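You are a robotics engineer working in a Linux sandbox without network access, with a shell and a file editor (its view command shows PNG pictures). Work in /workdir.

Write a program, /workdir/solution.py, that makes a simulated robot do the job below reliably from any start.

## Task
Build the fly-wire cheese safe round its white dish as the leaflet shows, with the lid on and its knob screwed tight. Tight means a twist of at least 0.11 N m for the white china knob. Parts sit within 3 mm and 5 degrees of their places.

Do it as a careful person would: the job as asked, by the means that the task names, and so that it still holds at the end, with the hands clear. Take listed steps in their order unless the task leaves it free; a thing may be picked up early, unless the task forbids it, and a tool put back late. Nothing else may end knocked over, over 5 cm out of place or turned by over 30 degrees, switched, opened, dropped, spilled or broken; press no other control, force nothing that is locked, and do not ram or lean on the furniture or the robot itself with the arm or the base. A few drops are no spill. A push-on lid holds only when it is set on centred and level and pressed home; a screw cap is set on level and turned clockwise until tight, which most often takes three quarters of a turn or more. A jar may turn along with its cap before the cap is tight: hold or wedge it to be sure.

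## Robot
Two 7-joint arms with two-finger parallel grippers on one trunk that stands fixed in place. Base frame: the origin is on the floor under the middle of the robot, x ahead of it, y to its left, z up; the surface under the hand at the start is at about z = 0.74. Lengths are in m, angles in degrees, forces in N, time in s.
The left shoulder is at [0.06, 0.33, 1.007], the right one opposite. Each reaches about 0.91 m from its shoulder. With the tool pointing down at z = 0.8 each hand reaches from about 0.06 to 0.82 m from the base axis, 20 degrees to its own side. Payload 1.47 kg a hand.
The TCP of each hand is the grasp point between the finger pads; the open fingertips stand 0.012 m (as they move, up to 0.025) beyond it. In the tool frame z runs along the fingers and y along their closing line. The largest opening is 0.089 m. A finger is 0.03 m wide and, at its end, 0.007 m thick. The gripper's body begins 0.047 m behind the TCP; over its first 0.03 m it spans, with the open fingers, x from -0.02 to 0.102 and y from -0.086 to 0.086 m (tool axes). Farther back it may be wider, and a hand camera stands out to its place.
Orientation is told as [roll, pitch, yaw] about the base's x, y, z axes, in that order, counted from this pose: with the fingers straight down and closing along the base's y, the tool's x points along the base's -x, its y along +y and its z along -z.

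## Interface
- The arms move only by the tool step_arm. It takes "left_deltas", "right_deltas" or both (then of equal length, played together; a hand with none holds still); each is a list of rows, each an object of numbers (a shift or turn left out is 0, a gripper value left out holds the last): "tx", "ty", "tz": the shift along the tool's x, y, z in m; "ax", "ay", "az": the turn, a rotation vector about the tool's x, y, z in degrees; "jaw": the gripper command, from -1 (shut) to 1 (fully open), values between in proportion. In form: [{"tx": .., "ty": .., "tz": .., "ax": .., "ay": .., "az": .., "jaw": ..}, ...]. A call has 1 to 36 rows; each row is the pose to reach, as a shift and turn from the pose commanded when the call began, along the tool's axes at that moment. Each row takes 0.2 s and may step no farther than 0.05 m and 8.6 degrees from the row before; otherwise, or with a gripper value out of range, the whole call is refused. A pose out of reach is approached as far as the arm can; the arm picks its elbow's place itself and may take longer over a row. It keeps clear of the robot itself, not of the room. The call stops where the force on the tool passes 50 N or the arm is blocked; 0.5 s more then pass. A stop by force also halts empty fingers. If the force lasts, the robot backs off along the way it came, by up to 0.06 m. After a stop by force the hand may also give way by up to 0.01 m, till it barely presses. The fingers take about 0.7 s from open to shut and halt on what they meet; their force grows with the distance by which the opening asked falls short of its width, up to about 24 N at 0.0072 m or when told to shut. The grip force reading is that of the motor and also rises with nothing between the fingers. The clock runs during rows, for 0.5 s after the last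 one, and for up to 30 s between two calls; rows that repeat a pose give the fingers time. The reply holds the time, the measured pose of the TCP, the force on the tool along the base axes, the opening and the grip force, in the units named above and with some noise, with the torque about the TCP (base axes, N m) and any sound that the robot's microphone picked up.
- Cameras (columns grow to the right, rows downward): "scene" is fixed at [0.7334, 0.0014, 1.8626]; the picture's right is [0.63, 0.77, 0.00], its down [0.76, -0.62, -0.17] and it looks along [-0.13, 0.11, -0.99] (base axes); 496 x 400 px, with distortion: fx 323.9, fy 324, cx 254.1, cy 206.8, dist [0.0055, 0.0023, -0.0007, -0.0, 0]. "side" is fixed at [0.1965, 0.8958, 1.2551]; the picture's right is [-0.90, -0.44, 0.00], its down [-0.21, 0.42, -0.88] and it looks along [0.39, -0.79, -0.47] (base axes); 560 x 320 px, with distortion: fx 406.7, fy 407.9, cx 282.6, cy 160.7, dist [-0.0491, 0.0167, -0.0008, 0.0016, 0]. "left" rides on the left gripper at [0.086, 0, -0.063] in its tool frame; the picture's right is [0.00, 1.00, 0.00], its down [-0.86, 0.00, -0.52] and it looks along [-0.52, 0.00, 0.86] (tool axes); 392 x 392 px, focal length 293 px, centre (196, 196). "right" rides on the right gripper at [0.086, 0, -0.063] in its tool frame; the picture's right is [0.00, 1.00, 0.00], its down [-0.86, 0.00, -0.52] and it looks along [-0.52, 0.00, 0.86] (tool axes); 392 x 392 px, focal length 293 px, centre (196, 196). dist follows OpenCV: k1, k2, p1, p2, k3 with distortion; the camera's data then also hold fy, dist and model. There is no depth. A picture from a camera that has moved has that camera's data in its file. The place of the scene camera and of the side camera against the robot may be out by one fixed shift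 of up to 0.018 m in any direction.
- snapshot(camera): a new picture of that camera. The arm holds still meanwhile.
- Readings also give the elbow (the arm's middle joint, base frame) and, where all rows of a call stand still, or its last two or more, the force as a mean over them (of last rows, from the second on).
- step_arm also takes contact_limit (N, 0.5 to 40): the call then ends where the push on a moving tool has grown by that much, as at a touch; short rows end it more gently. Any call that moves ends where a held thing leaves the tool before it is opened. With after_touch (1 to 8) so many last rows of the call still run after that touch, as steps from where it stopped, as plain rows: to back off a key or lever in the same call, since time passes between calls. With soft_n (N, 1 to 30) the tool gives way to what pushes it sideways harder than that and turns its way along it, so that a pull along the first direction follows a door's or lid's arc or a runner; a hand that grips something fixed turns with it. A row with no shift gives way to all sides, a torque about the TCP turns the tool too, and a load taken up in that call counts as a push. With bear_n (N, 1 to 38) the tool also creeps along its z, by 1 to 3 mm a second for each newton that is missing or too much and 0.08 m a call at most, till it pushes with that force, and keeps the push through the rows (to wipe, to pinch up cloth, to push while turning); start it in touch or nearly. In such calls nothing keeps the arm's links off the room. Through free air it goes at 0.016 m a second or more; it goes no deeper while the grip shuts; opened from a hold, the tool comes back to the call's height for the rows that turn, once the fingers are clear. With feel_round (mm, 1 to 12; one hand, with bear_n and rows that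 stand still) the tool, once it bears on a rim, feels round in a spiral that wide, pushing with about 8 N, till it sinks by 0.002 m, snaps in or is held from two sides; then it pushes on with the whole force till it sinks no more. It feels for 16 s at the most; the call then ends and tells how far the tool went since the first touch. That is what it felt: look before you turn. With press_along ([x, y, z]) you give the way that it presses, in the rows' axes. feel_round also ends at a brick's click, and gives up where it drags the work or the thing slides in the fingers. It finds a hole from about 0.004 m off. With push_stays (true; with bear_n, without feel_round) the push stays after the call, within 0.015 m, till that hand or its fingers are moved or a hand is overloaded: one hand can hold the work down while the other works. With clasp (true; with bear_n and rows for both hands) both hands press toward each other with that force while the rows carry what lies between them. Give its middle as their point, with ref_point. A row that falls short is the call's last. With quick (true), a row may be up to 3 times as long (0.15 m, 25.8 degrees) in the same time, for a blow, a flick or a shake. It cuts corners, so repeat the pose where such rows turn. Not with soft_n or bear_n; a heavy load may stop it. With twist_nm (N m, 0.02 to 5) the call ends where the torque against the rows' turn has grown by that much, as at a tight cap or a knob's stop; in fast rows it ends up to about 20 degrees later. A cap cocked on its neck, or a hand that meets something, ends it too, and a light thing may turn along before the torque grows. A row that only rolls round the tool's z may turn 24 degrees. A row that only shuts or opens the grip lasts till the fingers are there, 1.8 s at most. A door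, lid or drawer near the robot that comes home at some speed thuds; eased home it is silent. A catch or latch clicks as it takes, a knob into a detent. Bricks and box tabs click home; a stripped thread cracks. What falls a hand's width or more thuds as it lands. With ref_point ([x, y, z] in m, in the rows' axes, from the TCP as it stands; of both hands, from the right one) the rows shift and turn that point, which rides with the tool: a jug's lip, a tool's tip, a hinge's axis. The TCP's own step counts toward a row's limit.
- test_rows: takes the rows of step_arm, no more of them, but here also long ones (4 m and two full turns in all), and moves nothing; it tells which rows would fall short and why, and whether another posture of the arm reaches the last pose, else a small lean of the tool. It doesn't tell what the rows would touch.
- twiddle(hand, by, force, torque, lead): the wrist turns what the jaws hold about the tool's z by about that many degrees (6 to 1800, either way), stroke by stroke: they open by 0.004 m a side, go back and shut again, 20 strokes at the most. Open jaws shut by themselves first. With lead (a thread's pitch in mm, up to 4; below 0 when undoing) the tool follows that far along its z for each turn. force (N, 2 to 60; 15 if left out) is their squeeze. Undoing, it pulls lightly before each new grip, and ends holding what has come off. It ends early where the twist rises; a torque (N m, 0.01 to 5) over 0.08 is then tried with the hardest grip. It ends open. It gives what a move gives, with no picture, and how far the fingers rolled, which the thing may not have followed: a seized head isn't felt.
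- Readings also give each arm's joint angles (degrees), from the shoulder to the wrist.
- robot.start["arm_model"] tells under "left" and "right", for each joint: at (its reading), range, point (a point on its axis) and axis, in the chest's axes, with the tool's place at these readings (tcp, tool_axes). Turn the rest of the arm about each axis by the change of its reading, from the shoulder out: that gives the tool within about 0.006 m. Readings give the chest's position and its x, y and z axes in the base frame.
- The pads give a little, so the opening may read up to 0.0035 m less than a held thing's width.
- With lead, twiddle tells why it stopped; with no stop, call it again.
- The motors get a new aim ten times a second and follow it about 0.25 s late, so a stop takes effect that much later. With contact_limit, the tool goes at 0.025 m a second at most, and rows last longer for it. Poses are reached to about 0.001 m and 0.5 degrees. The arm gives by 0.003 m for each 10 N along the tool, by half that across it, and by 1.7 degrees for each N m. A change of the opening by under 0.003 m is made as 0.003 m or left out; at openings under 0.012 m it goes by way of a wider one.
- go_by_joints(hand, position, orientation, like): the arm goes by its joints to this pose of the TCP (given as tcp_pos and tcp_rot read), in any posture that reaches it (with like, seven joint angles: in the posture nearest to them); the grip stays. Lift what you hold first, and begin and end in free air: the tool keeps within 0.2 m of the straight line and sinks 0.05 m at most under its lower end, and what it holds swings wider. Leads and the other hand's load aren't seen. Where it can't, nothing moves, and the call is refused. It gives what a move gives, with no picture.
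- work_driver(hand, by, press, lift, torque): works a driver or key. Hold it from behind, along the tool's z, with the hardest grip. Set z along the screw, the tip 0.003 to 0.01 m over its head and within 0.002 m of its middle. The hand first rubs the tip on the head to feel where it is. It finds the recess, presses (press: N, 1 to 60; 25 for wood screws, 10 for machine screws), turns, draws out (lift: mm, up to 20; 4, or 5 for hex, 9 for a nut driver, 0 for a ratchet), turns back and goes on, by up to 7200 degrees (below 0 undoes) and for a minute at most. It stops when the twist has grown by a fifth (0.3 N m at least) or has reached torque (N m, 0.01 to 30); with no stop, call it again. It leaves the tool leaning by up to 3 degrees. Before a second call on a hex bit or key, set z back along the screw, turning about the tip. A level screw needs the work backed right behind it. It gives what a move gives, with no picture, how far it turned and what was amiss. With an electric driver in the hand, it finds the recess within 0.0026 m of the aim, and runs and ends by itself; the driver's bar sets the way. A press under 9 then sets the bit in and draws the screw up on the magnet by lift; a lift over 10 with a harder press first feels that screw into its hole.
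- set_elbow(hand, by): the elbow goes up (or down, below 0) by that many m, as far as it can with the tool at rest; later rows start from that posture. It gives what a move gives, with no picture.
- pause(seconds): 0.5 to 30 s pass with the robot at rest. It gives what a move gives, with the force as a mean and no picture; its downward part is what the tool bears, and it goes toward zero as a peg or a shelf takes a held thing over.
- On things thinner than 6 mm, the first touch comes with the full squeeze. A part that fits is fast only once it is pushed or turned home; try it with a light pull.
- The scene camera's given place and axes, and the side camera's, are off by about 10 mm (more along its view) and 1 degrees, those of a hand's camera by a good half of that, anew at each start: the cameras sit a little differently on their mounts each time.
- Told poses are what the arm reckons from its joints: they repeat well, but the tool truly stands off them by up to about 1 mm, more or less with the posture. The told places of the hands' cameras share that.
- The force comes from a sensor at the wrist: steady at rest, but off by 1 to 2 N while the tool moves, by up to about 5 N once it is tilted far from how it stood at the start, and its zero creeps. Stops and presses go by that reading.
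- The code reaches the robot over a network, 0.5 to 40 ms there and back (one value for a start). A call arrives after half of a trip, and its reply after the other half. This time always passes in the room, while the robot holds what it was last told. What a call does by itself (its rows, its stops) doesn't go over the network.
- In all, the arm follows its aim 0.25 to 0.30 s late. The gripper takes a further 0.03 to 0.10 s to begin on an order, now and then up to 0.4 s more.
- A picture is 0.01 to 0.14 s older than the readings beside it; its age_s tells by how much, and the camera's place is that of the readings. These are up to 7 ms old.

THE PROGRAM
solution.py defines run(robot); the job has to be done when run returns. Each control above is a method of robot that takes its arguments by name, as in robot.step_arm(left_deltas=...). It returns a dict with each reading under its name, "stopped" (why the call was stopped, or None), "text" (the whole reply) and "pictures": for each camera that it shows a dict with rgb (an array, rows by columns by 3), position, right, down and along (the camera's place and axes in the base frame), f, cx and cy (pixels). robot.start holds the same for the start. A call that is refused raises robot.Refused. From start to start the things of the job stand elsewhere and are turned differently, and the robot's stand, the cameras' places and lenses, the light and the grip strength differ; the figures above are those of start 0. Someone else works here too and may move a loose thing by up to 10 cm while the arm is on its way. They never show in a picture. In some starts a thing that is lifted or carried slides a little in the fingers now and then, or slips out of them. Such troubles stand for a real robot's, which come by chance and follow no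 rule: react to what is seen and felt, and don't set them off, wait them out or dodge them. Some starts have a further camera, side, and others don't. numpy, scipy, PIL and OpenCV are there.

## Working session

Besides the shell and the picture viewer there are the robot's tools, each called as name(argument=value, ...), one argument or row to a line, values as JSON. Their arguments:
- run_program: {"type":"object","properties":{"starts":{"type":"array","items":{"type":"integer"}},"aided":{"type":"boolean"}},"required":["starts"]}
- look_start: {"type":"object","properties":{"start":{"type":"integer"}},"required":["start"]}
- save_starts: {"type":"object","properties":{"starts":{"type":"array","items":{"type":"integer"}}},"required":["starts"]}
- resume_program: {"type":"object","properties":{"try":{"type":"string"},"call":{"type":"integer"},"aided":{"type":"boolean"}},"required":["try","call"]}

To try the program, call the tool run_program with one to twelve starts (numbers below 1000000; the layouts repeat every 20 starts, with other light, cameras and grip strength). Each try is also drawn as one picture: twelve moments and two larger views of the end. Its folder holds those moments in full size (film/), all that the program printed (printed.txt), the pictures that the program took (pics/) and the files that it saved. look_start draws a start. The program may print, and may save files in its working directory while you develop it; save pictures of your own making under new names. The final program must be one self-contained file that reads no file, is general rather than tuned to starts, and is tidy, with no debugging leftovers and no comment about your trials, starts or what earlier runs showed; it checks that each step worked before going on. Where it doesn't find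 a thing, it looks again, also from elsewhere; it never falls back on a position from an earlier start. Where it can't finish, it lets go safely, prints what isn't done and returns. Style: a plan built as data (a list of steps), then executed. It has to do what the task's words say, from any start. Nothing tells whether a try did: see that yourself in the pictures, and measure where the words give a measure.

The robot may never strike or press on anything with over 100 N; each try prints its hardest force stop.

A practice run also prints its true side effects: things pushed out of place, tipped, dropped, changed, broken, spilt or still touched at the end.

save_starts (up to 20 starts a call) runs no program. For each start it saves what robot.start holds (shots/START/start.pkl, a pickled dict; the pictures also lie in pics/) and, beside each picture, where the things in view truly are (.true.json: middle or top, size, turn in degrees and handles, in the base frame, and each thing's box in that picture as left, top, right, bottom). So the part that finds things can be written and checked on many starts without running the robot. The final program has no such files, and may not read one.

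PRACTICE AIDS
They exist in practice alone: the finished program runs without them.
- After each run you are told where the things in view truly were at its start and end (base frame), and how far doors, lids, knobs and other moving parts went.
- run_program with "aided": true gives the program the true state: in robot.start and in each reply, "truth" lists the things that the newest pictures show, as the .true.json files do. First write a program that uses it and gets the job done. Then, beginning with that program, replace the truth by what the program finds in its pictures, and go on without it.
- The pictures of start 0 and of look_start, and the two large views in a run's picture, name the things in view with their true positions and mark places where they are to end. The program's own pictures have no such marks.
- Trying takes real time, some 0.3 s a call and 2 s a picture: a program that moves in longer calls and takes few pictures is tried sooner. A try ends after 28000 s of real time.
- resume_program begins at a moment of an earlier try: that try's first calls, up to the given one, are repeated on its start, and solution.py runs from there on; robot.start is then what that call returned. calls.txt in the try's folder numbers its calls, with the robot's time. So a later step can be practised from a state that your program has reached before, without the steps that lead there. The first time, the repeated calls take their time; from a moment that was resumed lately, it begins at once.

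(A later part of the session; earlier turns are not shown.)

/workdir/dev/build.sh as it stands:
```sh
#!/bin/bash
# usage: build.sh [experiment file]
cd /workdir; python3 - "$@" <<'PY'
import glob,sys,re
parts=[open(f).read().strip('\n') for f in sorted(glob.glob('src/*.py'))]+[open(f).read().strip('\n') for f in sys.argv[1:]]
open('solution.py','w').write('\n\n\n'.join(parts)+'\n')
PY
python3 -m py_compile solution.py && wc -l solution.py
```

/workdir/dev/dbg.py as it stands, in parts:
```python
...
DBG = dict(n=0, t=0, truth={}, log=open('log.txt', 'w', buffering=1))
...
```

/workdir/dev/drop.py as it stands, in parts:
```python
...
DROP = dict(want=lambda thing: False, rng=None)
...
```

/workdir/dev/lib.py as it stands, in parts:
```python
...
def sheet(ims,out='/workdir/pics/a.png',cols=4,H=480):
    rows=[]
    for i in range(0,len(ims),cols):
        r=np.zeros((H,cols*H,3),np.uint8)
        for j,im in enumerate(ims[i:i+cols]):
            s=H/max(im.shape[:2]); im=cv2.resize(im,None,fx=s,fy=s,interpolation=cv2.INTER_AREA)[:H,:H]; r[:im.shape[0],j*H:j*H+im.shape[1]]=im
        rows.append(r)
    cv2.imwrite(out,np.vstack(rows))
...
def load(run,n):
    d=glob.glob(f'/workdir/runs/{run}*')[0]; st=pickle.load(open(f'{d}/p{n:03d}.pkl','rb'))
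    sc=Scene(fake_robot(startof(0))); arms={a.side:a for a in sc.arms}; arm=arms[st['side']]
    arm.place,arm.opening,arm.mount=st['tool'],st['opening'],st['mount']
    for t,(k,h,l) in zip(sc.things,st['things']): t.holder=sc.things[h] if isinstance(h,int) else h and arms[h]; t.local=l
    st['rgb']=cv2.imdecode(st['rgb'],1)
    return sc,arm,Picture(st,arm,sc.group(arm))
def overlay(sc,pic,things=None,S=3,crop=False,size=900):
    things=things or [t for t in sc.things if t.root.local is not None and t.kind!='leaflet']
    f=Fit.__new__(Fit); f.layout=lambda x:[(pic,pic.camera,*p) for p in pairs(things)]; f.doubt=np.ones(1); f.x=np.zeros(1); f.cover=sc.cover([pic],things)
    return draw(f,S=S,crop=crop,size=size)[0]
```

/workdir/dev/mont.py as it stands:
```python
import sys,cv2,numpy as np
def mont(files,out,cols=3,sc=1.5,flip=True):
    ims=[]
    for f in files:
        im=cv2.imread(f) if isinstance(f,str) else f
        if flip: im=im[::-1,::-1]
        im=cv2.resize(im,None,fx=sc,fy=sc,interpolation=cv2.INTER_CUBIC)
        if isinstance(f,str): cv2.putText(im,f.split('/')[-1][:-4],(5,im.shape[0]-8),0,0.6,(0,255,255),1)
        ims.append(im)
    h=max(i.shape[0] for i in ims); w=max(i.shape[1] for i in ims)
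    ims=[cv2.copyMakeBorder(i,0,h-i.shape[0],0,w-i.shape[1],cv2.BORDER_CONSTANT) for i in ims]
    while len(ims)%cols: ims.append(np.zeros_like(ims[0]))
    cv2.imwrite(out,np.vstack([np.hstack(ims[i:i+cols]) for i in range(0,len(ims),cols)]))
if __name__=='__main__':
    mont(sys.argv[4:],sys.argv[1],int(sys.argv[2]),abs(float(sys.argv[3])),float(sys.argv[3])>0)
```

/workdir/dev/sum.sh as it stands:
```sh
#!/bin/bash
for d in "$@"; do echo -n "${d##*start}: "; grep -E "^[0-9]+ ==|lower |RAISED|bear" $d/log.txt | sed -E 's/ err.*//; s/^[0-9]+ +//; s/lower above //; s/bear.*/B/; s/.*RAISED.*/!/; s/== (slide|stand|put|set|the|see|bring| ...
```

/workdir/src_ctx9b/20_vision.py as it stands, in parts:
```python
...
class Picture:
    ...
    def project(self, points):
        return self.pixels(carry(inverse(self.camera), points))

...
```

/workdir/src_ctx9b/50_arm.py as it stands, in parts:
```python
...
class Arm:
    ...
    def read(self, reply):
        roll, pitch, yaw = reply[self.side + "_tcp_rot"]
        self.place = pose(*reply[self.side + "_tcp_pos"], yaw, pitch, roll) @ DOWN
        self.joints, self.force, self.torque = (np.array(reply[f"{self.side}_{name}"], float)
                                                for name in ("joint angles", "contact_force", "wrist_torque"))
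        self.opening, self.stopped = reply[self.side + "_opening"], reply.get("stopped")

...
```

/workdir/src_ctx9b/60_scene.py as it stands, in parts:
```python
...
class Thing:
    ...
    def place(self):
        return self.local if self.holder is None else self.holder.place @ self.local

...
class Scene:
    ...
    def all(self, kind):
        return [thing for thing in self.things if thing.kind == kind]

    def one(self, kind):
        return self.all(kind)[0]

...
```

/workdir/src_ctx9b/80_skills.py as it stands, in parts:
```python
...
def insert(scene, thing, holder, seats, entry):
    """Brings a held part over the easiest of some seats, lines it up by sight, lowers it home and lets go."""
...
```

resume_program(
  try="028_start106",
  call=1,
)

```text
start 106: the program ran to its end; ended at 382 s after 260 calls; force stops 0; side effects: none; picture: runs/030_start106/film.png
truly, at the start (base frame, m): oak safe base middle [0.572, -0.038, 0.751], turned -89.0 degrees; grooved corner post middle [0.46, 0.259, 0.811], turned -90.0 degrees; fly-wire panel middle [0.592, 0.152, 0.798], turned -59.0 degrees; grooved corner post middle [0.46, 0.205, 0.811], turned 0.0 degrees; fly-wire panel middle [0.632, 0.176, 0.798], turned -59.0 degrees; grooved corner post middle [0.46, 0.151, 0.811], turned -90.0 degrees; fly-wire panel middle [0.671, 0.2, 0.798], turned -59.0 degrees; grooved corner post middle [0.46, 0.097, 0.811], turned 180.0 degrees; fly-wire panel middle [0.71, 0.225, 0.798], turned -59.0 degrees; white cheese dish middle [0.478, 0.383, 0.754], turned -115.0 degrees; square top frame middle [0.502, -0.478, 0.747], turned -174.0 degrees; green safe lid middle [0.487, -0.268, 0.759], turned -62.0 degrees; white china knob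 middle [0.694, -0.434, 0.754], turned 119.0 degrees; post rack middle [0.46, 0.178, 0.751], turned -90.0 degrees; panel rack middle [0.651, 0.188, 0.75], turned -59.0 degrees
truly, at the end (base frame, m): oak safe base middle [0.572, -0.038, 0.751], turned -89.0 degrees; grooved corner post middle [0.645, -0.109, 0.811], turned 91.0 degrees; fly-wire panel middle [0.635, -0.017, 0.814], turned 73.0 degrees; grooved corner post middle [0.543, 0.117, 0.75], turned 174.0 degrees; fly-wire panel middle [0.608, 0.102, 0.774], turned -40.0 degrees; grooved corner post middle [0.469, 0.135, 0.772], turned -101.0 degrees; fly-wire panel middle [0.671, 0.2, 0.798], turned -59.0 degrees; grooved corner post middle [0.575, 0.128, 0.762], turned -150.0 degrees; fly-wire panel middle [0.71, 0.225, 0.798], turned -59.0 degrees; white cheese dish middle [0.572, -0.039, 0.77], turned 156.0 degrees; square top frame middle [0.502, -0.478, 0.747], turned -174.0 degrees; green safe lid middle [0.487, -0.268, 0.759], turned -62.0 degrees; white china knob middle [0.694, -0.434, 0.754], turned 119.0 degrees; living room light switch middle [0.5, -0.587, 1.15], slid to -0.0 (shut 0.0, open 0.003)
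truly, parts that move: living room light switch slides from 0 (shut) to 3 (open) mm: -0 at the start, -0 to -0 on the way, -0 at the end
DROPPED post at share 0.08, foot [0.503, 0.179, 0.07]
DROPPED post at share 0.27, foot [0.536, 0.105, 0.074]
DROPPED post at share 0.72, foot [0.642, 0.035, 0.1]
DROPPED panel at share 0.74, foot [0.641, -0.022, 0.14]
DROPPED panel at share 0.06, foot [0.64, 0.126, 0.058]
```

resume_program(
  try="028_start116",
  call=1,
)

```text
start 116: the program ran to its end; ended at 409 s after 274 calls; force stops 0; side effects: none; picture: runs/031_start116/film.png
truly, at the start (base frame, m): oak safe base middle [0.601, -0.054, 0.751], turned 177.0 degrees; grooved corner post middle [0.535, 0.241, 0.811], turned -87.0 degrees; fly-wire panel middle [0.634, 0.147, 0.798], turned -91.0 degrees; grooved corner post middle [0.538, 0.187, 0.811], turned 3.0 degrees; fly-wire panel middle [0.68, 0.147, 0.798], turned -91.0 degrees; grooved corner post middle [0.54, 0.133, 0.811], turned -87.0 degrees; fly-wire panel middle [0.726, 0.146, 0.798], turned -91.0 degrees; grooved corner post middle [0.543, 0.079, 0.811], turned -177.0 degrees; fly-wire panel middle [0.772, 0.146, 0.798], turned -91.0 degrees; white cheese dish middle [0.633, 0.382, 0.754], turned 26.0 degrees; square top frame middle [0.558, -0.294, 0.747], turned -85.0 degrees; green safe lid middle [0.784, -0.314, 0.759], turned -165.0 degrees; white china knob middle [0.55, -0.437, 0.754], turned 159.0 degrees; post rack middle [0.539, 0.16, 0.751], turned -87.0 degrees; panel rack middle [0.703, 0.147, 0.75], turned -91.0 degrees
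truly, at the end (base frame, m): oak safe base middle [0.601, -0.054, 0.751], turned 177.0 degrees; grooved corner post middle [0.67, -0.129, 0.811], turned 87.0 degrees; fly-wire panel middle [0.594, 0.054, 0.776], turned -74.0 degrees; grooved corner post middle [0.658, 0.105, 0.77], turned -173.0 degrees; fly-wire panel middle [0.699, 0.128, 0.806], turned -77.0 degrees; grooved corner post middle [0.476, 0.088, 0.762], turned -67.0 degrees; fly-wire panel middle [0.72, 0.16, 0.798], turned -77.0 degrees; grooved corner post middle [0.59, 0.114, 0.75], turned -171.0 degrees; fly-wire panel middle [0.761, 0.169, 0.798], turned -77.0 degrees; white cheese dish middle [0.601, -0.054, 0.77], turned -37.0 degrees; square top frame middle [0.558, -0.294, 0.747], turned -85.0 degrees; green safe lid middle [0.784, -0.314, 0.759], turned -165.0 degrees; white china knob middle [0.55, -0.437, 0.754], turned 159.0 degrees
DROPPED post at share 0.82, foot [0.669, 0.019, 0.105]
DROPPED post at share 0.27, foot [0.58, 0.119, 0.18]
DROPPED post at share 0.84, foot [0.676, 0.015, 0.063]
DROPPED panel at share 0.30, foot [0.659, 0.052, 0.102]
DROPPED panel at share 0.31, foot [0.676, 0.055, 0.101]
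```

resume_program(
  try="028_start104",
  call=1,
)

```text
start 104: the program ran to its end; ended at 242 s after 164 calls; force stops 0; side effects: none; picture: runs/032_start104/film.png
truly, at the start (base frame, m): oak safe base middle [0.402, -0.175, 0.751], turned -123.0 degrees; grooved corner post middle [0.355, 0.19, 0.811], turned -123.0 degrees; fly-wire panel middle [0.436, 0.045, 0.798], turned -88.0 degrees; grooved corner post middle [0.326, 0.144, 0.811], turned -33.0 degrees; fly-wire panel middle [0.482, 0.046, 0.798], turned -88.0 degrees; grooved corner post middle [0.297, 0.099, 0.811], turned -123.0 degrees; fly-wire panel middle [0.528, 0.048, 0.798], turned -88.0 degrees; grooved corner post middle [0.268, 0.053, 0.811], turned 147.0 degrees; fly-wire panel middle [0.574, 0.049, 0.798], turned -88.0 degrees; white cheese dish middle [0.61, 0.248, 0.754], turned -180.0 degrees; square top frame middle [0.343, -0.432, 0.747], turned -120.0 degrees; green safe lid middle [0.625, -0.457, 0.759], turned -91.0 degrees; white china knob middle [0.568, -0.229, 0.754], turned 96.0 degrees; post rack middle [0.312, 0.122, 0.751], turned -123.0 degrees; panel rack middle [0.505, 0.047, 0.75], turned -88.0 degrees; cheese safe leaflet middle [0.736, -0.122, 0.873], turned -96.0 degrees
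truly, at the end (base frame, m): oak safe base middle [0.402, -0.175, 0.751], turned -123.0 degrees; grooved corner post middle [0.296, 0.223, 0.763], turned -119.0 degrees; fly-wire panel middle [0.436, 0.045, 0.798], turned -88.0 degrees; grooved corner post middle [0.423, -0.275, 0.811], turned 57.0 degrees; fly-wire panel middle [0.482, 0.046, 0.798], turned -88.0 degrees; grooved corner post middle [0.283, 0.079, 0.818], turned -122.0 degrees; fly-wire panel middle [0.528, 0.048, 0.798], turned -88.0 degrees; grooved corner post middle [0.265, 0.048, 0.812], turned 147.0 degrees; fly-wire panel middle [0.574, 0.049, 0.798], turned -88.0 degrees; white cheese dish middle [0.402, -0.176, 0.77], turned 147.0 degrees; square top frame middle [0.343, -0.432, 0.747], turned -120.0 degrees; green safe lid middle [0.625, -0.457, 0.759], turned -91.0 degrees; white china knob middle [0.568, -0.229, 0.754], turned 96.0 degrees; living room light switch middle [0.35, -0.687, 1.15], slid to -0.0 (shut 0.0, open 0.003)
truly, parts that move: living room light switch slides from 0 (shut) to 3 (open) mm: -0 at the start, -0 to -0 on the way, -0 at the end
DROPPED post at share 0.22, foot [0.384, 0.159, 0.182]
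DROPPED post at share 0.17, foot [0.304, 0.095, 0.18]
other the post_rack is not where it was
```

```bash
cd /workdir && grep -H SURVEY runs/029_*/log.txt runs/03[0-2]_*/log.txt | sed 's/.*start//' | tr '\n' ';'; python3 - <<'E'
import sys; sys.path.insert(0,'dev')
from lib import *
ims=[]
for r in ('029','030','031','032'):
    log=open(glob.glob(f'runs/{r}_*')[0]+'/log.txt').read().split('\n')
    ns=[int(l.split()[-1]) for l in log if 'SURVEY' in l]
    for n in ([ns[2],ns[-1]] if len(ns)>2 else ns):
        sc,arm,pic=load(r+'_',n+1); c=pic.project(sc.one('base').place[:3,3]*0.45+sc.one('post_rack').place[:3,3]*0.3+sc.one('panel_rack').place[:3,3]*0.25).astype(int)
        c=np.clip(c,125,392-125); ims.append(cv2.resize(pic.rgb[c[1]-125:c[1]+125,c[0]-125:c[0]+125,::-1],None,fx=2,fy=2,interpolation=cv2.INTER_CUBIC))
sheet(ims,cols=4,H=400)
E
```

```text
101/log.txt:193 SURVEY post 22;101/log.txt:246 SURVEY post 30;101/log.txt:303 SURVEY post 39;101/log.txt:354 SURVEY panel 47;101/log.txt:404 SURVEY panel 55;106/log.txt:172 SURVEY post 20;106/log.txt:222 SURVEY post 28;106/log.txt:277 SURVEY post 37;106/log.txt:330 SURVEY panel 45;106/log.txt:379 SURVEY panel 53;116/log.txt:199 SURVEY post 22;116/log.txt:249 SURVEY post 30;116/log.txt:306 SURVEY post 39;116/log.txt:357 SURVEY panel 47;116/log.txt:406 SURVEY panel 55;104/log.txt:180 SURVEY post 21;104/log.txt:233 SURVEY post 30;
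```

View /workdir/pics/a.png

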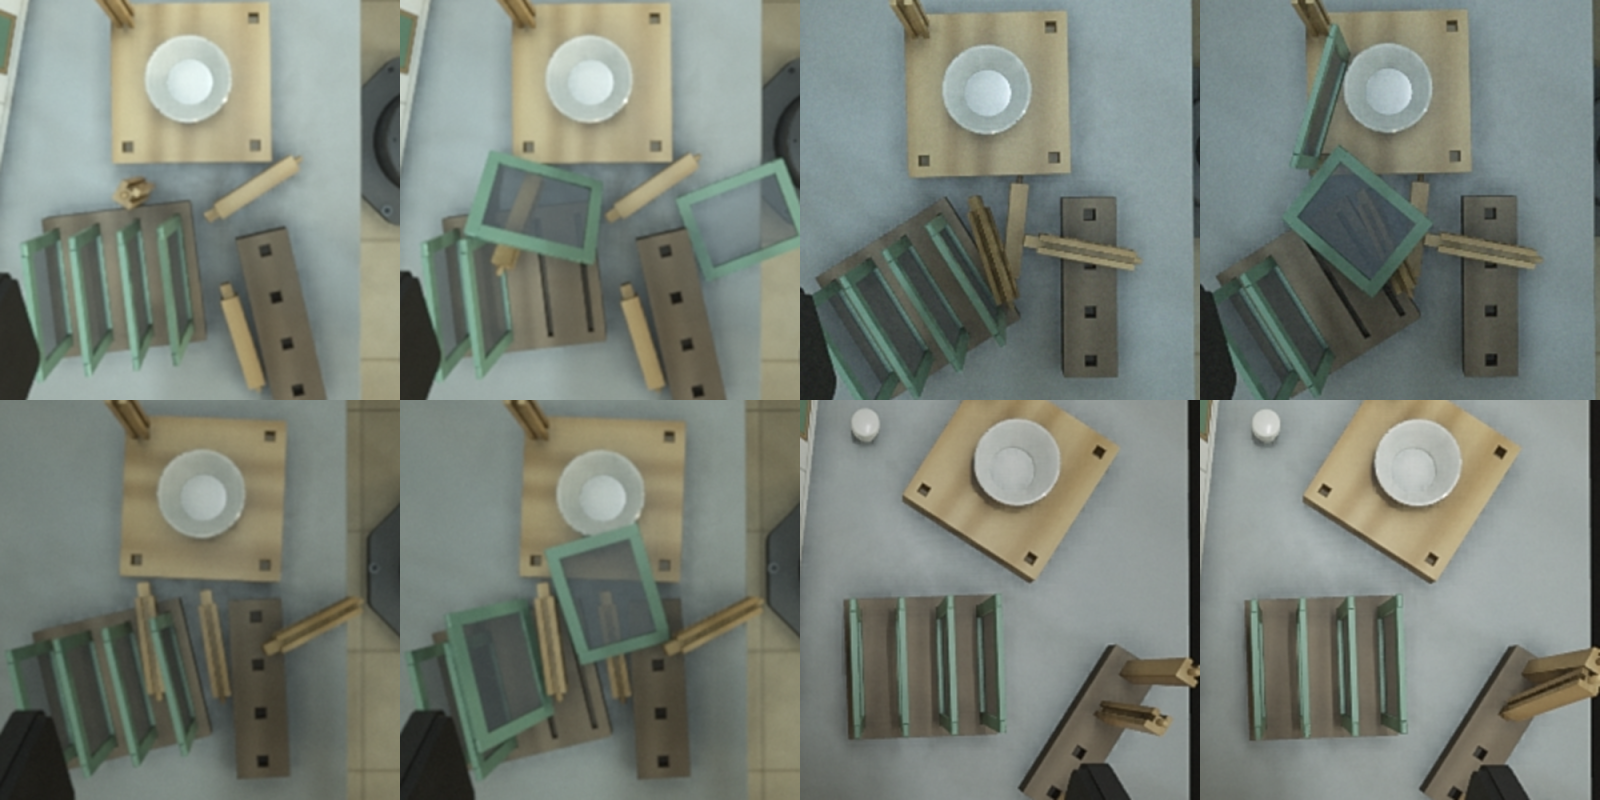

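```bash
cd /workdir && cat > dev/expL.py <<'E'
_run = run
def run(robot):
    DROP['rng'] = np.random.default_rng(int(abs(robot.start['left_tcp_pos'][0]) * 1e4) + 2); left = set(KINDS)
    def want(t):
        go = t.kind in left and (t.kind == 'dish' or all(p.seat is not None for p in DBG['scene'].all('panel')))
        if go: left.discard(t.kind)
        return go
    DROP['want'] = want; _run(robot)
E
echo "KINDS = ('dish', 'frame', 'lid', 'knob')" > /tmp/k.py; dev/build.sh dev/dbg.py dev/drop.py /tmp/k.py dev/expL.py
```

```text
1740 solution.py
```

resume_program(
  try="028_start101",
  call=1,
)

```text
start 101: the program ran to its end; ended at 218 s after 118 calls; force stops 0; side effects: none; picture: runs/033_start101/film.png
truly, at the start (base frame, m): oak safe base middle [0.662, -0.021, 0.751], turned -89.0 degrees; grooved corner post middle [0.463, 0.309, 0.811], turned -77.0 degrees; fly-wire panel middle [0.592, 0.176, 0.798], turned -83.0 degrees; grooved corner post middle [0.476, 0.256, 0.811], turned 13.0 degrees; fly-wire panel middle [0.638, 0.182, 0.798], turned -83.0 degrees; grooved corner post middle [0.488, 0.204, 0.811], turned -77.0 degrees; fly-wire panel middle [0.683, 0.187, 0.798], turned -83.0 degrees; grooved corner post middle [0.5, 0.151, 0.811], turned -167.0 degrees; fly-wire panel middle [0.729, 0.193, 0.798], turned -83.0 degrees; white cheese dish middle [0.66, 0.388, 0.754], turned 171.0 degrees; square top frame middle [0.502, -0.279, 0.747], turned -5.0 degrees; green safe lid middle [0.762, -0.354, 0.759], turned 156.0 degrees; white china knob middle [0.726, -0.194, 0.754], turned 59.0 degrees; post rack middle [0.482, 0.23, 0.751], turned -77.0 degrees; panel rack middle [0.66, 0.185, 0.75], turned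 -83.0 degrees
truly, at the end (base frame, m): oak safe base middle [0.585, -0.039, 0.751], turned -89.0 degrees; grooved corner post middle [0.463, 0.309, 0.811], turned -77.0 degrees; fly-wire panel middle [0.592, 0.176, 0.798], turned -83.0 degrees; grooved corner post middle [0.476, 0.256, 0.811], turned 13.0 degrees; fly-wire panel middle [0.638, 0.182, 0.798], turned -83.0 degrees; grooved corner post middle [0.488, 0.204, 0.811], turned -77.0 degrees; fly-wire panel middle [0.683, 0.187, 0.798], turned -83.0 degrees; grooved corner post middle [0.5, 0.151, 0.811], turned -167.0 degrees; fly-wire panel middle [0.729, 0.193, 0.798], turned -83.0 degrees; white cheese dish middle [0.615, 0.028, 0.776], turned 162.0 degrees; square top frame middle [0.502, -0.279, 0.747], turned -5.0 degrees; green safe lid middle [0.762, -0.354, 0.759], turned 156.0 degrees; white china knob middle [0.726, -0.194, 0.754], turned 59.0 degrees; living room light switch middle [0.55, -0.537, 1.15], slid to -0.0 (shut 0.0, open 0.003)
truly, parts that move: living room light switch slides from 0 (shut) to 3 (open) mm: -0 at the start, -0 to -0 on the way, -0 at the end
DROPPED dish at share 0.83, foot [0.586, -0.042, 0.135]
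put the dish into the recess: the dish has slipped out of the fingers
put the dish into the recess: no free spot was found for the dish
put the dish into the recess: no free spot was found for the dish
put the dish into the recess: no free spot was found for the dish
Not done: put the dish into the recess; stand post 1 in the base; stand post 2 in the base; stand post 3 in the base; stand post 4 in the base; see that the panels are still within reach; slide panel 1 into the grooves; slide panel 2 into the grooves; slide panel 3 into the grooves; slide panel 4 into the grooves; set the top frame on the pegs; put the lid on; set the knob on its stud; screw the knob tight; take the hands clear
```

resume_program(
  try="028_start102",
  call=1,
)

```text
start 102: the program ran to its end; ended at 212 s after 103 calls; force stops 0; side effects: none; picture: runs/034_start102/film.png
truly, at the start (base frame, m): oak safe base middle [0.533, -0.03, 0.751], turned -89.0 degrees; grooved corner post middle [0.392, 0.151, 0.811], turned -103.0 degrees; fly-wire panel middle [0.523, 0.198, 0.798], turned -83.0 degrees; grooved corner post middle [0.38, 0.099, 0.811], turned -13.0 degrees; fly-wire panel middle [0.568, 0.204, 0.798], turned -83.0 degrees; grooved corner post middle [0.367, 0.046, 0.811], turned -103.0 degrees; fly-wire panel middle [0.614, 0.209, 0.798], turned -83.0 degrees; grooved corner post middle [0.355, -0.006, 0.811], turned 167.0 degrees; fly-wire panel middle [0.66, 0.214, 0.798], turned -83.0 degrees; white cheese dish middle [0.46, 0.401, 0.754], turned 97.0 degrees; square top frame middle [0.467, -0.23, 0.747], turned -88.0 degrees; green safe lid middle [0.672, -0.344, 0.759], turned 173.0 degrees; white china knob middle [0.426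, -0.435, 0.754], turned -61.0 degrees; post rack middle [0.374, 0.073, 0.751], turned -103.0 degrees; living room light switch middle [0.45, -0.587, 1.15], slid to -0.0 (shut 0.0, open 0.003); panel rack middle [0.591, 0.206, 0.75], turned -83.0 degrees
truly, at the end (base frame, m): oak safe base middle [0.533, -0.03, 0.751], turned -89.0 degrees; grooved corner post middle [0.392, 0.151, 0.811], turned -103.0 degrees; fly-wire panel middle [0.518, 0.198, 0.798], turned -83.0 degrees; grooved corner post middle [0.38, 0.099, 0.811], turned -13.0 degrees; fly-wire panel middle [0.573, 0.204, 0.798], turned -83.0 degrees; grooved corner post middle [0.367, 0.046, 0.811], turned -103.0 degrees; fly-wire panel middle [0.614, 0.209, 0.798], turned -83.0 degrees; grooved corner post middle [0.355, -0.006, 0.811], turned 167.0 degrees; fly-wire panel middle [0.66, 0.214, 0.798], turned -83.0 degrees; white cheese dish middle [0.547, 0.189, 0.859], turned 145.0 degrees; square top frame middle [0.467, -0.23, 0.747], turned -88.0 degrees; green safe lid middle [0.672, -0.344, 0.759], turned 173.0 degrees; white china knob middle [0.426, -0.435, 0.754], turned -61.0 degrees; living room light switch middle [0.45, -0.587, 1.15], slid to -0.0 (shut 0.0, open 0.003)
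truly, parts that move: living room light switch slides from 0 (shut) to 3 (open) mm: -0 at the start, -0 to -0 on the way, -0 at the end
DROPPED dish at share 0.52, foot [0.546, 0.147, 0.169]
put the dish into the recess: the dish has slipped out of the fingers
put the dish into the recess: no free spot was found for the dish
put the dish into the recess: no free spot was found for the dish
put the dish into the recess: no free spot was found for the dish
Not done: put the dish into the recess; stand post 1 in the base; stand post 2 in the base; stand post 3 in the base; stand post 4 in the base; see that the panels are still within reach; slide panel 1 into the grooves; slide panel 2 into the grooves; slide panel 3 into the grooves; slide panel 4 into the grooves; set the top frame on the pegs; put the lid on; set the knob on its stud; screw the knob tight; take the hands clear
```

resume_program(
  try="028_start116",
  call=1,
)

```text
start 116: the program ran to its end; ended at 720 s after 482 calls; force stops 0; side effects: none; picture: runs/035_start116/film.png
truly, at the start (base frame, m): oak safe base middle [0.601, -0.054, 0.751], turned 177.0 degrees; grooved corner post middle [0.535, 0.241, 0.811], turned -87.0 degrees; fly-wire panel middle [0.634, 0.147, 0.798], turned -91.0 degrees; grooved corner post middle [0.538, 0.187, 0.811], turned 3.0 degrees; fly-wire panel middle [0.68, 0.147, 0.798], turned -91.0 degrees; grooved corner post middle [0.54, 0.133, 0.811], turned -87.0 degrees; fly-wire panel middle [0.726, 0.146, 0.798], turned -91.0 degrees; grooved corner post middle [0.543, 0.079, 0.811], turned -177.0 degrees; fly-wire panel middle [0.772, 0.146, 0.798], turned -91.0 degrees; white cheese dish middle [0.633, 0.382, 0.754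], turned 26.0 degrees; square top frame middle [0.558, -0.294, 0.747], turned -85.0 degrees; green safe lid middle [0.784, -0.314, 0.759], turned -165.0 degrees; white china knob middle [0.55, -0.437, 0.754], turned 159.0 degrees; post rack middle [0.539, 0.16, 0.751], turned -87.0 degrees; panel rack middle [0.703, 0.147, 0.75], turned -91.0 degrees
truly, at the end (base frame, m): oak safe base middle [0.601, -0.054, 0.751], turned 177.0 degrees; grooved corner post middle [0.67, -0.129, 0.811], turned 87.0 degrees; fly-wire panel middle [0.673, -0.056, 0.814], turned -93.0 degrees; grooved corner post middle [0.676, 0.015, 0.811], turned 177.0 degrees; fly-wire panel middle [0.598, -0.125, 0.814], turned -3.0 degrees; grooved corner post middle [0.526, -0.123, 0.811], turned -1.0 degrees; fly-wire panel middle [0.605, 0.018, 0.814], turned 177.0 degrees; grooved corner post middle [0.532, 0.021, 0.811], turned -93.0 degrees; fly-wire panel middle [0.529, -0.05, 0.814], turned -93.0 degrees; white cheese dish middle [0.602, -0.053, 0.77], turned 56.0 degrees; square top frame middle [0.581, -0.239, 0.759], turned -25.0 degrees; green safe lid middle [0.784, -0.314, 0.759], turned -165.0 degrees; white china knob middle [0.55, -0.437, 0.754], turned 159.0 degrees
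DROPPED dish at share 0.34, foot [0.657, 0.242, 0.164]
put the dish into the recess: the dish has slipped out of the fingers
DROPPED frame at share 0.72, foot [0.609, -0.163, 0.186]
set the top frame on the pegs: the frame has slipped out of the fingers
set the top frame on the pegs: the frame is not where it was
set the top frame on the pegs: the frame is not where it was
set the top frame on the pegs: the frame is not where it was
Not done: set the top frame on the pegs; put the lid on; set the knob on its stud; screw the knob tight; take the hands clear
```

resume_program(
  try="028_start104",
  call=1,
)

```text
start 104: the program ran to its end; ended at 233 s after 103 calls; force stops 0; side effects: none; picture: runs/036_start104/film.png
truly, at the start (base frame, m): oak safe base middle [0.402, -0.175, 0.751], turned -123.0 degrees; grooved corner post middle [0.355, 0.19, 0.811], turned -123.0 degrees; fly-wire panel middle [0.436, 0.045, 0.798], turned -88.0 degrees; grooved corner post middle [0.326, 0.144, 0.811], turned -33.0 degrees; fly-wire panel middle [0.482, 0.046, 0.798], turned -88.0 degrees; grooved corner post middle [0.297, 0.099, 0.811], turned -123.0 degrees; fly-wire panel middle [0.528, 0.048, 0.798], turned -88.0 degrees; grooved corner post middle [0.268, 0.053, 0.811], turned 147.0 degrees; fly-wire panel middle [0.574, 0.049, 0.798], turned -88.0 degrees; white cheese dish middle [0.61, 0.248, 0.754], turned -180.0 degrees; square top frame middle [0.343, -0.432, 0.747], turned -120.0 degrees; green safe lid middle [0.625, -0.457, 0.759], turned -91.0 degrees; white china knob middle [0.568, -0.229, 0.754], turned 96.0 degrees; post rack middle [0.312, 0.122, 0.751], turned -123.0 degrees; panel rack middle [0.505, 0.047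, 0.75], turned -88.0 degrees; cheese safe leaflet middle [0.736, -0.122, 0.873], turned -96.0 degrees
truly, at the end (base frame, m): oak safe base middle [0.402, -0.175, 0.751], turned -123.0 degrees; grooved corner post middle [0.355, 0.19, 0.811], turned -123.0 degrees; fly-wire panel middle [0.436, 0.045, 0.798], turned -88.0 degrees; grooved corner post middle [0.326, 0.144, 0.811], turned -33.0 degrees; fly-wire panel middle [0.482, 0.046, 0.798], turned -88.0 degrees; grooved corner post middle [0.297, 0.099, 0.811], turned -123.0 degrees; fly-wire panel middle [0.528, 0.048, 0.798], turned -88.0 degrees; grooved corner post middle [0.268, 0.053, 0.811], turned 147.0 degrees; fly-wire panel middle [0.574, 0.049, 0.798], turned -88.0 degrees; white cheese dish middle [0.457, -0.153, 0.776], turned 153.0 degrees; square top frame middle [0.343, -0.432, 0.747], turned -120.0 degrees; green safe lid middle [0.625, -0.457, 0.759], turned -91.0 degrees; white china knob middle [0.568, -0.229, 0.754], turned 96.0 degrees; living room light switch middle [0.35, -0.687, 1.15], slid to -0.0 (shut 0.0, open 0.003)
truly, parts that move: living room light switch slides from 0 (shut) to 3 (open) mm: -0 at the start, -0 to -0 on the way, -0 at the end
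DROPPED dish at share 0.73, foot [0.441, -0.142, 0.162]
put the dish into the recess: the dish has slipped out of the fingers
put the dish into the recess: no free spot was found for the dish
put the dish into the recess: no free spot was found for the dish
put the dish into the recess: no free spot was found for the dish
Not done: put the dish into the recess; stand post 1 in the base; stand post 2 in the base; stand post 3 in the base; stand post 4 in the base; see that the panels are still within reach; slide panel 1 into the grooves; slide panel 2 into the grooves; slide panel 3 into the grooves; slide panel 4 into the grooves; set the top frame on the pegs; put the lid on; set the knob on its stud; screw the knob tight; take the hands clear
```

resume_program(
  try="028_start113",
  call=1,
)

```text
start 113: the program ran to its end; ended at 841 s after 548 calls; force stops 0; side effects: none; picture: runs/037_start113/film.png
truly, at the start (base frame, m): oak safe base middle [0.686, -0.046, 0.751], turned -92.0 degrees; grooved corner post middle [0.525, 0.228, 0.811], turned -101.0 degrees; fly-wire panel middle [0.709, 0.173, 0.798], turned -70.0 degrees; grooved corner post middle [0.515, 0.175, 0.811], turned -11.0 degrees; fly-wire panel middle [0.752, 0.189, 0.798], turned -70.0 degrees; grooved corner post middle [0.504, 0.122, 0.811], turned -101.0 degrees; fly-wire panel middle [0.796, 0.205, 0.798], turned -70.0 degrees; grooved corner post middle [0.493, 0.069, 0.811], turned 169.0 degrees; fly-wire panel middle [0.839, 0.221, 0.798], turned -70.0 degrees; white cheese dish middle [0.62, 0.388, 0.754], turned 1.0 degrees; square top frame middle [0.535, -0.315, 0.747], turned 6.0 degrees; green safe lid middle [0.748, -0.27, 0.759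], turned -7.0 degrees; white china knob middle [0.739, -0.487, 0.754], turned -64.0 degrees; post rack middle [0.509, 0.148, 0.751], turned -101.0 degrees; panel rack middle [0.774, 0.197, 0.75], turned -70.0 degrees
truly, at the end (base frame, m): oak safe base middle [0.567, -0.067, 0.751], turned -92.0 degrees; grooved corner post middle [0.636, -0.141, 0.811], turned 87.0 degrees; fly-wire panel middle [0.639, -0.069, 0.814], turned -92.0 degrees; grooved corner post middle [0.642, 0.003, 0.811], turned 178.0 degrees; fly-wire panel middle [0.564, -0.138, 0.814], turned -2.0 degrees; grooved corner post middle [0.492, -0.136, 0.811], turned -2.0 degrees; fly-wire panel middle [0.57, 0.005, 0.814], turned 178.0 degrees; grooved corner post middle [0.498, 0.008, 0.811], turned -92.0 degrees; fly-wire panel middle [0.495, -0.064, 0.814], turned -92.0 degrees; white cheese dish middle [0.566, -0.067, 0.77], turned -90.0 degrees; square top frame middle [0.567, -0.066, 0.874], turned -2.0 degrees; green safe lid middle [0.567, -0.066, 0.892], turned -2.0 degrees; white china knob middle [0.658, -0.297, 0.754], turned -24.0 degrees
DROPPED dish at share 0.20, foot [0.63, 0.344, 0.167]
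put the dish into the recess: the dish has slipped out of the fingers
DROPPED frame at share 0.26, foot [0.535, -0.315, 0.179]
set the top frame on the pegs: the frame has slipped out of the fingers
DROPPED lid at share 0.55, foot [0.677, -0.155, 0.205]
put the lid on: the lid has slipped out of the fingers
DROPPED knob at share 0.62, foot [0.647, -0.149, 0.205]
set the knob on its stud: the knob has slipped out of the fingers
set the knob on its stud: no free spot was found for the knob
set the knob on its stud: no free spot was found for the knob
set the knob on its stud: no free spot was found for the knob
Not done: set the knob on its stud; screw the knob tight; take the hands clear
```

```bash
cd /workdir && diff -rq src src_ctx9b; dev/build.sh; grep -c -E "DROP|DBG" solution.py; for r in 033 034 035 036 037; do d=$(ls -d runs/${r}_*); k=$(grep DROPPED $d/log.txt | tail -1 | awk '{print $3}'); t=$(grep DROPPED $d/log.txt | tail -1 | awk '{print $1}'); echo "$r $k at $t:"; awk -v t=$t -v k=$k '$1>=t && $3==k' $d/log.txt | head -9 | sed -E 's/^[0-9]+ +//' | tr '\n' ';' | cut -c1-420; echo; done
```

```text
1650 solution.py
0
033 dish at 90:
DROPPED dish;p14 dish 0.23/129 [ 0.2 -2.4 -0. ];p14 dish 0.28/128 [ 0.2 -5.6 -0. ];p14 dish 0.39/126 [ -2.1 -20.    0. ];p11 dish 0.22/95 [-1.5  4.3 -0. ];p11 dish 0.26/95 [-1.7  4.7 -0. ];p11 dish 0.23/112 [-19.7  16.7  -0. ];p14 dish 0.24/200 [-3.  -0.3 -0. ];p14 dish 0.23/200 [-3.1 -0.2 -0. ];

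034 dish at 70:
DROPPED dish;p9 dish 0.29/95 [0.3 1.  0. ];p9 dish 0.37/93 [2.4 6.6 0. ];p9 dish 0.39/92 [ 2.2 12.3 -0. ];p12 dish 0.68/32 [ 3.4 -0.8 -0. ];p12 dish 0.49/33 [ 2.7 -1.9  0. ];p12 dish 0.38/35 [16.7  1.5  0. ];p15 dish 0.33/93 [-0.2  1.8 -0. ];p15 dish 0.36/93 [3. 5. 0.];

035 frame at 516:
DROPPED frame;p73 frame 0.17/339 [ 1.2 -0.2  0.3];p73 frame 0.17/339 [ 2.6 -0.6 -0.6];p73 frame 0.38/413 [-20.8  17.2   0.5];p70 frame 0.32/123 [-0.9 -0.   1.1];p70 frame 0.43/122 [-1.7  1.   4.9];p70 frame 0.54/118 [14.2  3.3  6. ];p73 frame 0.27/522 [ 0.2 -2.5 -2. ];p73 frame 0.32/520 [ 1.8 -3.  -3.5];

036 dish at 71:
DROPPED dish;p12 dish 0.22/99 [-1.6  1.7  0. ];p12 dish 0.23/98 [-1.6  4.9  0. ];p12 dish 0.54/95 [13.1  2.7  0. ];p9 dish 0.30/39 [ 0.8  2.5 -0. ];p9 dish 0.35/39 [0.8 2.6 0. ];p9 dish 0.76/40 [ 20.5 -14.2  -0. ];p18 dish 0.37/96 [-0.9  4.1 -0. ];p18 dish 0.45/96 [0.4 6.2 0. ];

037 knob at 683:
DROPPED knob;p99 knob 0.22/18 [1.1 4.6 0. ];p99 knob 0.50/18 [1.  5.8 0. ];p99 knob 1.00/17 [-8.3 -1.   0. ];p105 knob 0.88/17 [-0.5 -0.4  0. ];p105 knob 0.88/17 [-0.4 -0.4  0. ];p105 knob 0.82/17 [-0.6 -0.5  0. ];p111 knob 1.00/17 [ 0.6 -0.2 -0. ];
```

```bash
cd /workdir && python3 - <<'E'
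import sys; sys.path.insert(0,'dev')
from lib import *
ims=[]
for r,kind,at,k in (('033','dish',(0.615,0.028,0.776),1),('034','dish',(0.547,0.189,0.859),1),('035','frame',(0.581,-0.239,0.759),3),('036','dish',(0.457,-0.153,0.776),4),('037','knob',(0.658,-0.297,0.754),3)):
    d=glob.glob(f'runs/{r}_*')[0]; N=len(glob.glob(d+'/p*.pkl'))
    best=None
    for n in range(N-6,N+1):
        sc,arm,pic=load(r+'_',n); c=pic.project(np.array(at))
        s=np.abs(c-196).max()+1000*(pic.tool[2,3]<1.1)
        if best is None or s<best[0]: best=s,n,sc,pic,c
    s,n,sc,pic,c=best; print(r,n,kind,'believed at',sc.one(kind).place[:3,3].round(3),'truly',at)
    im=overlay(sc,pic,[sc.one(kind)],S=3,size=2000); c=np.clip(c.astype(int),90,302)*3
    ims.append(im[c[1]-270:c[1]+270,c[0]-270:c[0]+270])
sheet(ims,cols=5,H=320)
E
```

```text
033 27 dish believed at [0.619 0.041 0.74 ] truly (0.615, 0.028, 0.776)
034 21 dish believed at [0.55  0.149 0.74 ] truly (0.547, 0.189, 0.859)
035 101 frame believed at [ 0.581 -0.24   0.74 ] truly (0.581, -0.239, 0.759)
036 25 dish believed at [ 0.453 -0.164  0.74 ] truly (0.457, -0.153, 0.776)
037 111 knob believed at [ 0.638 -0.15   0.74 ] truly (0.658, -0.297, 0.754)
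```

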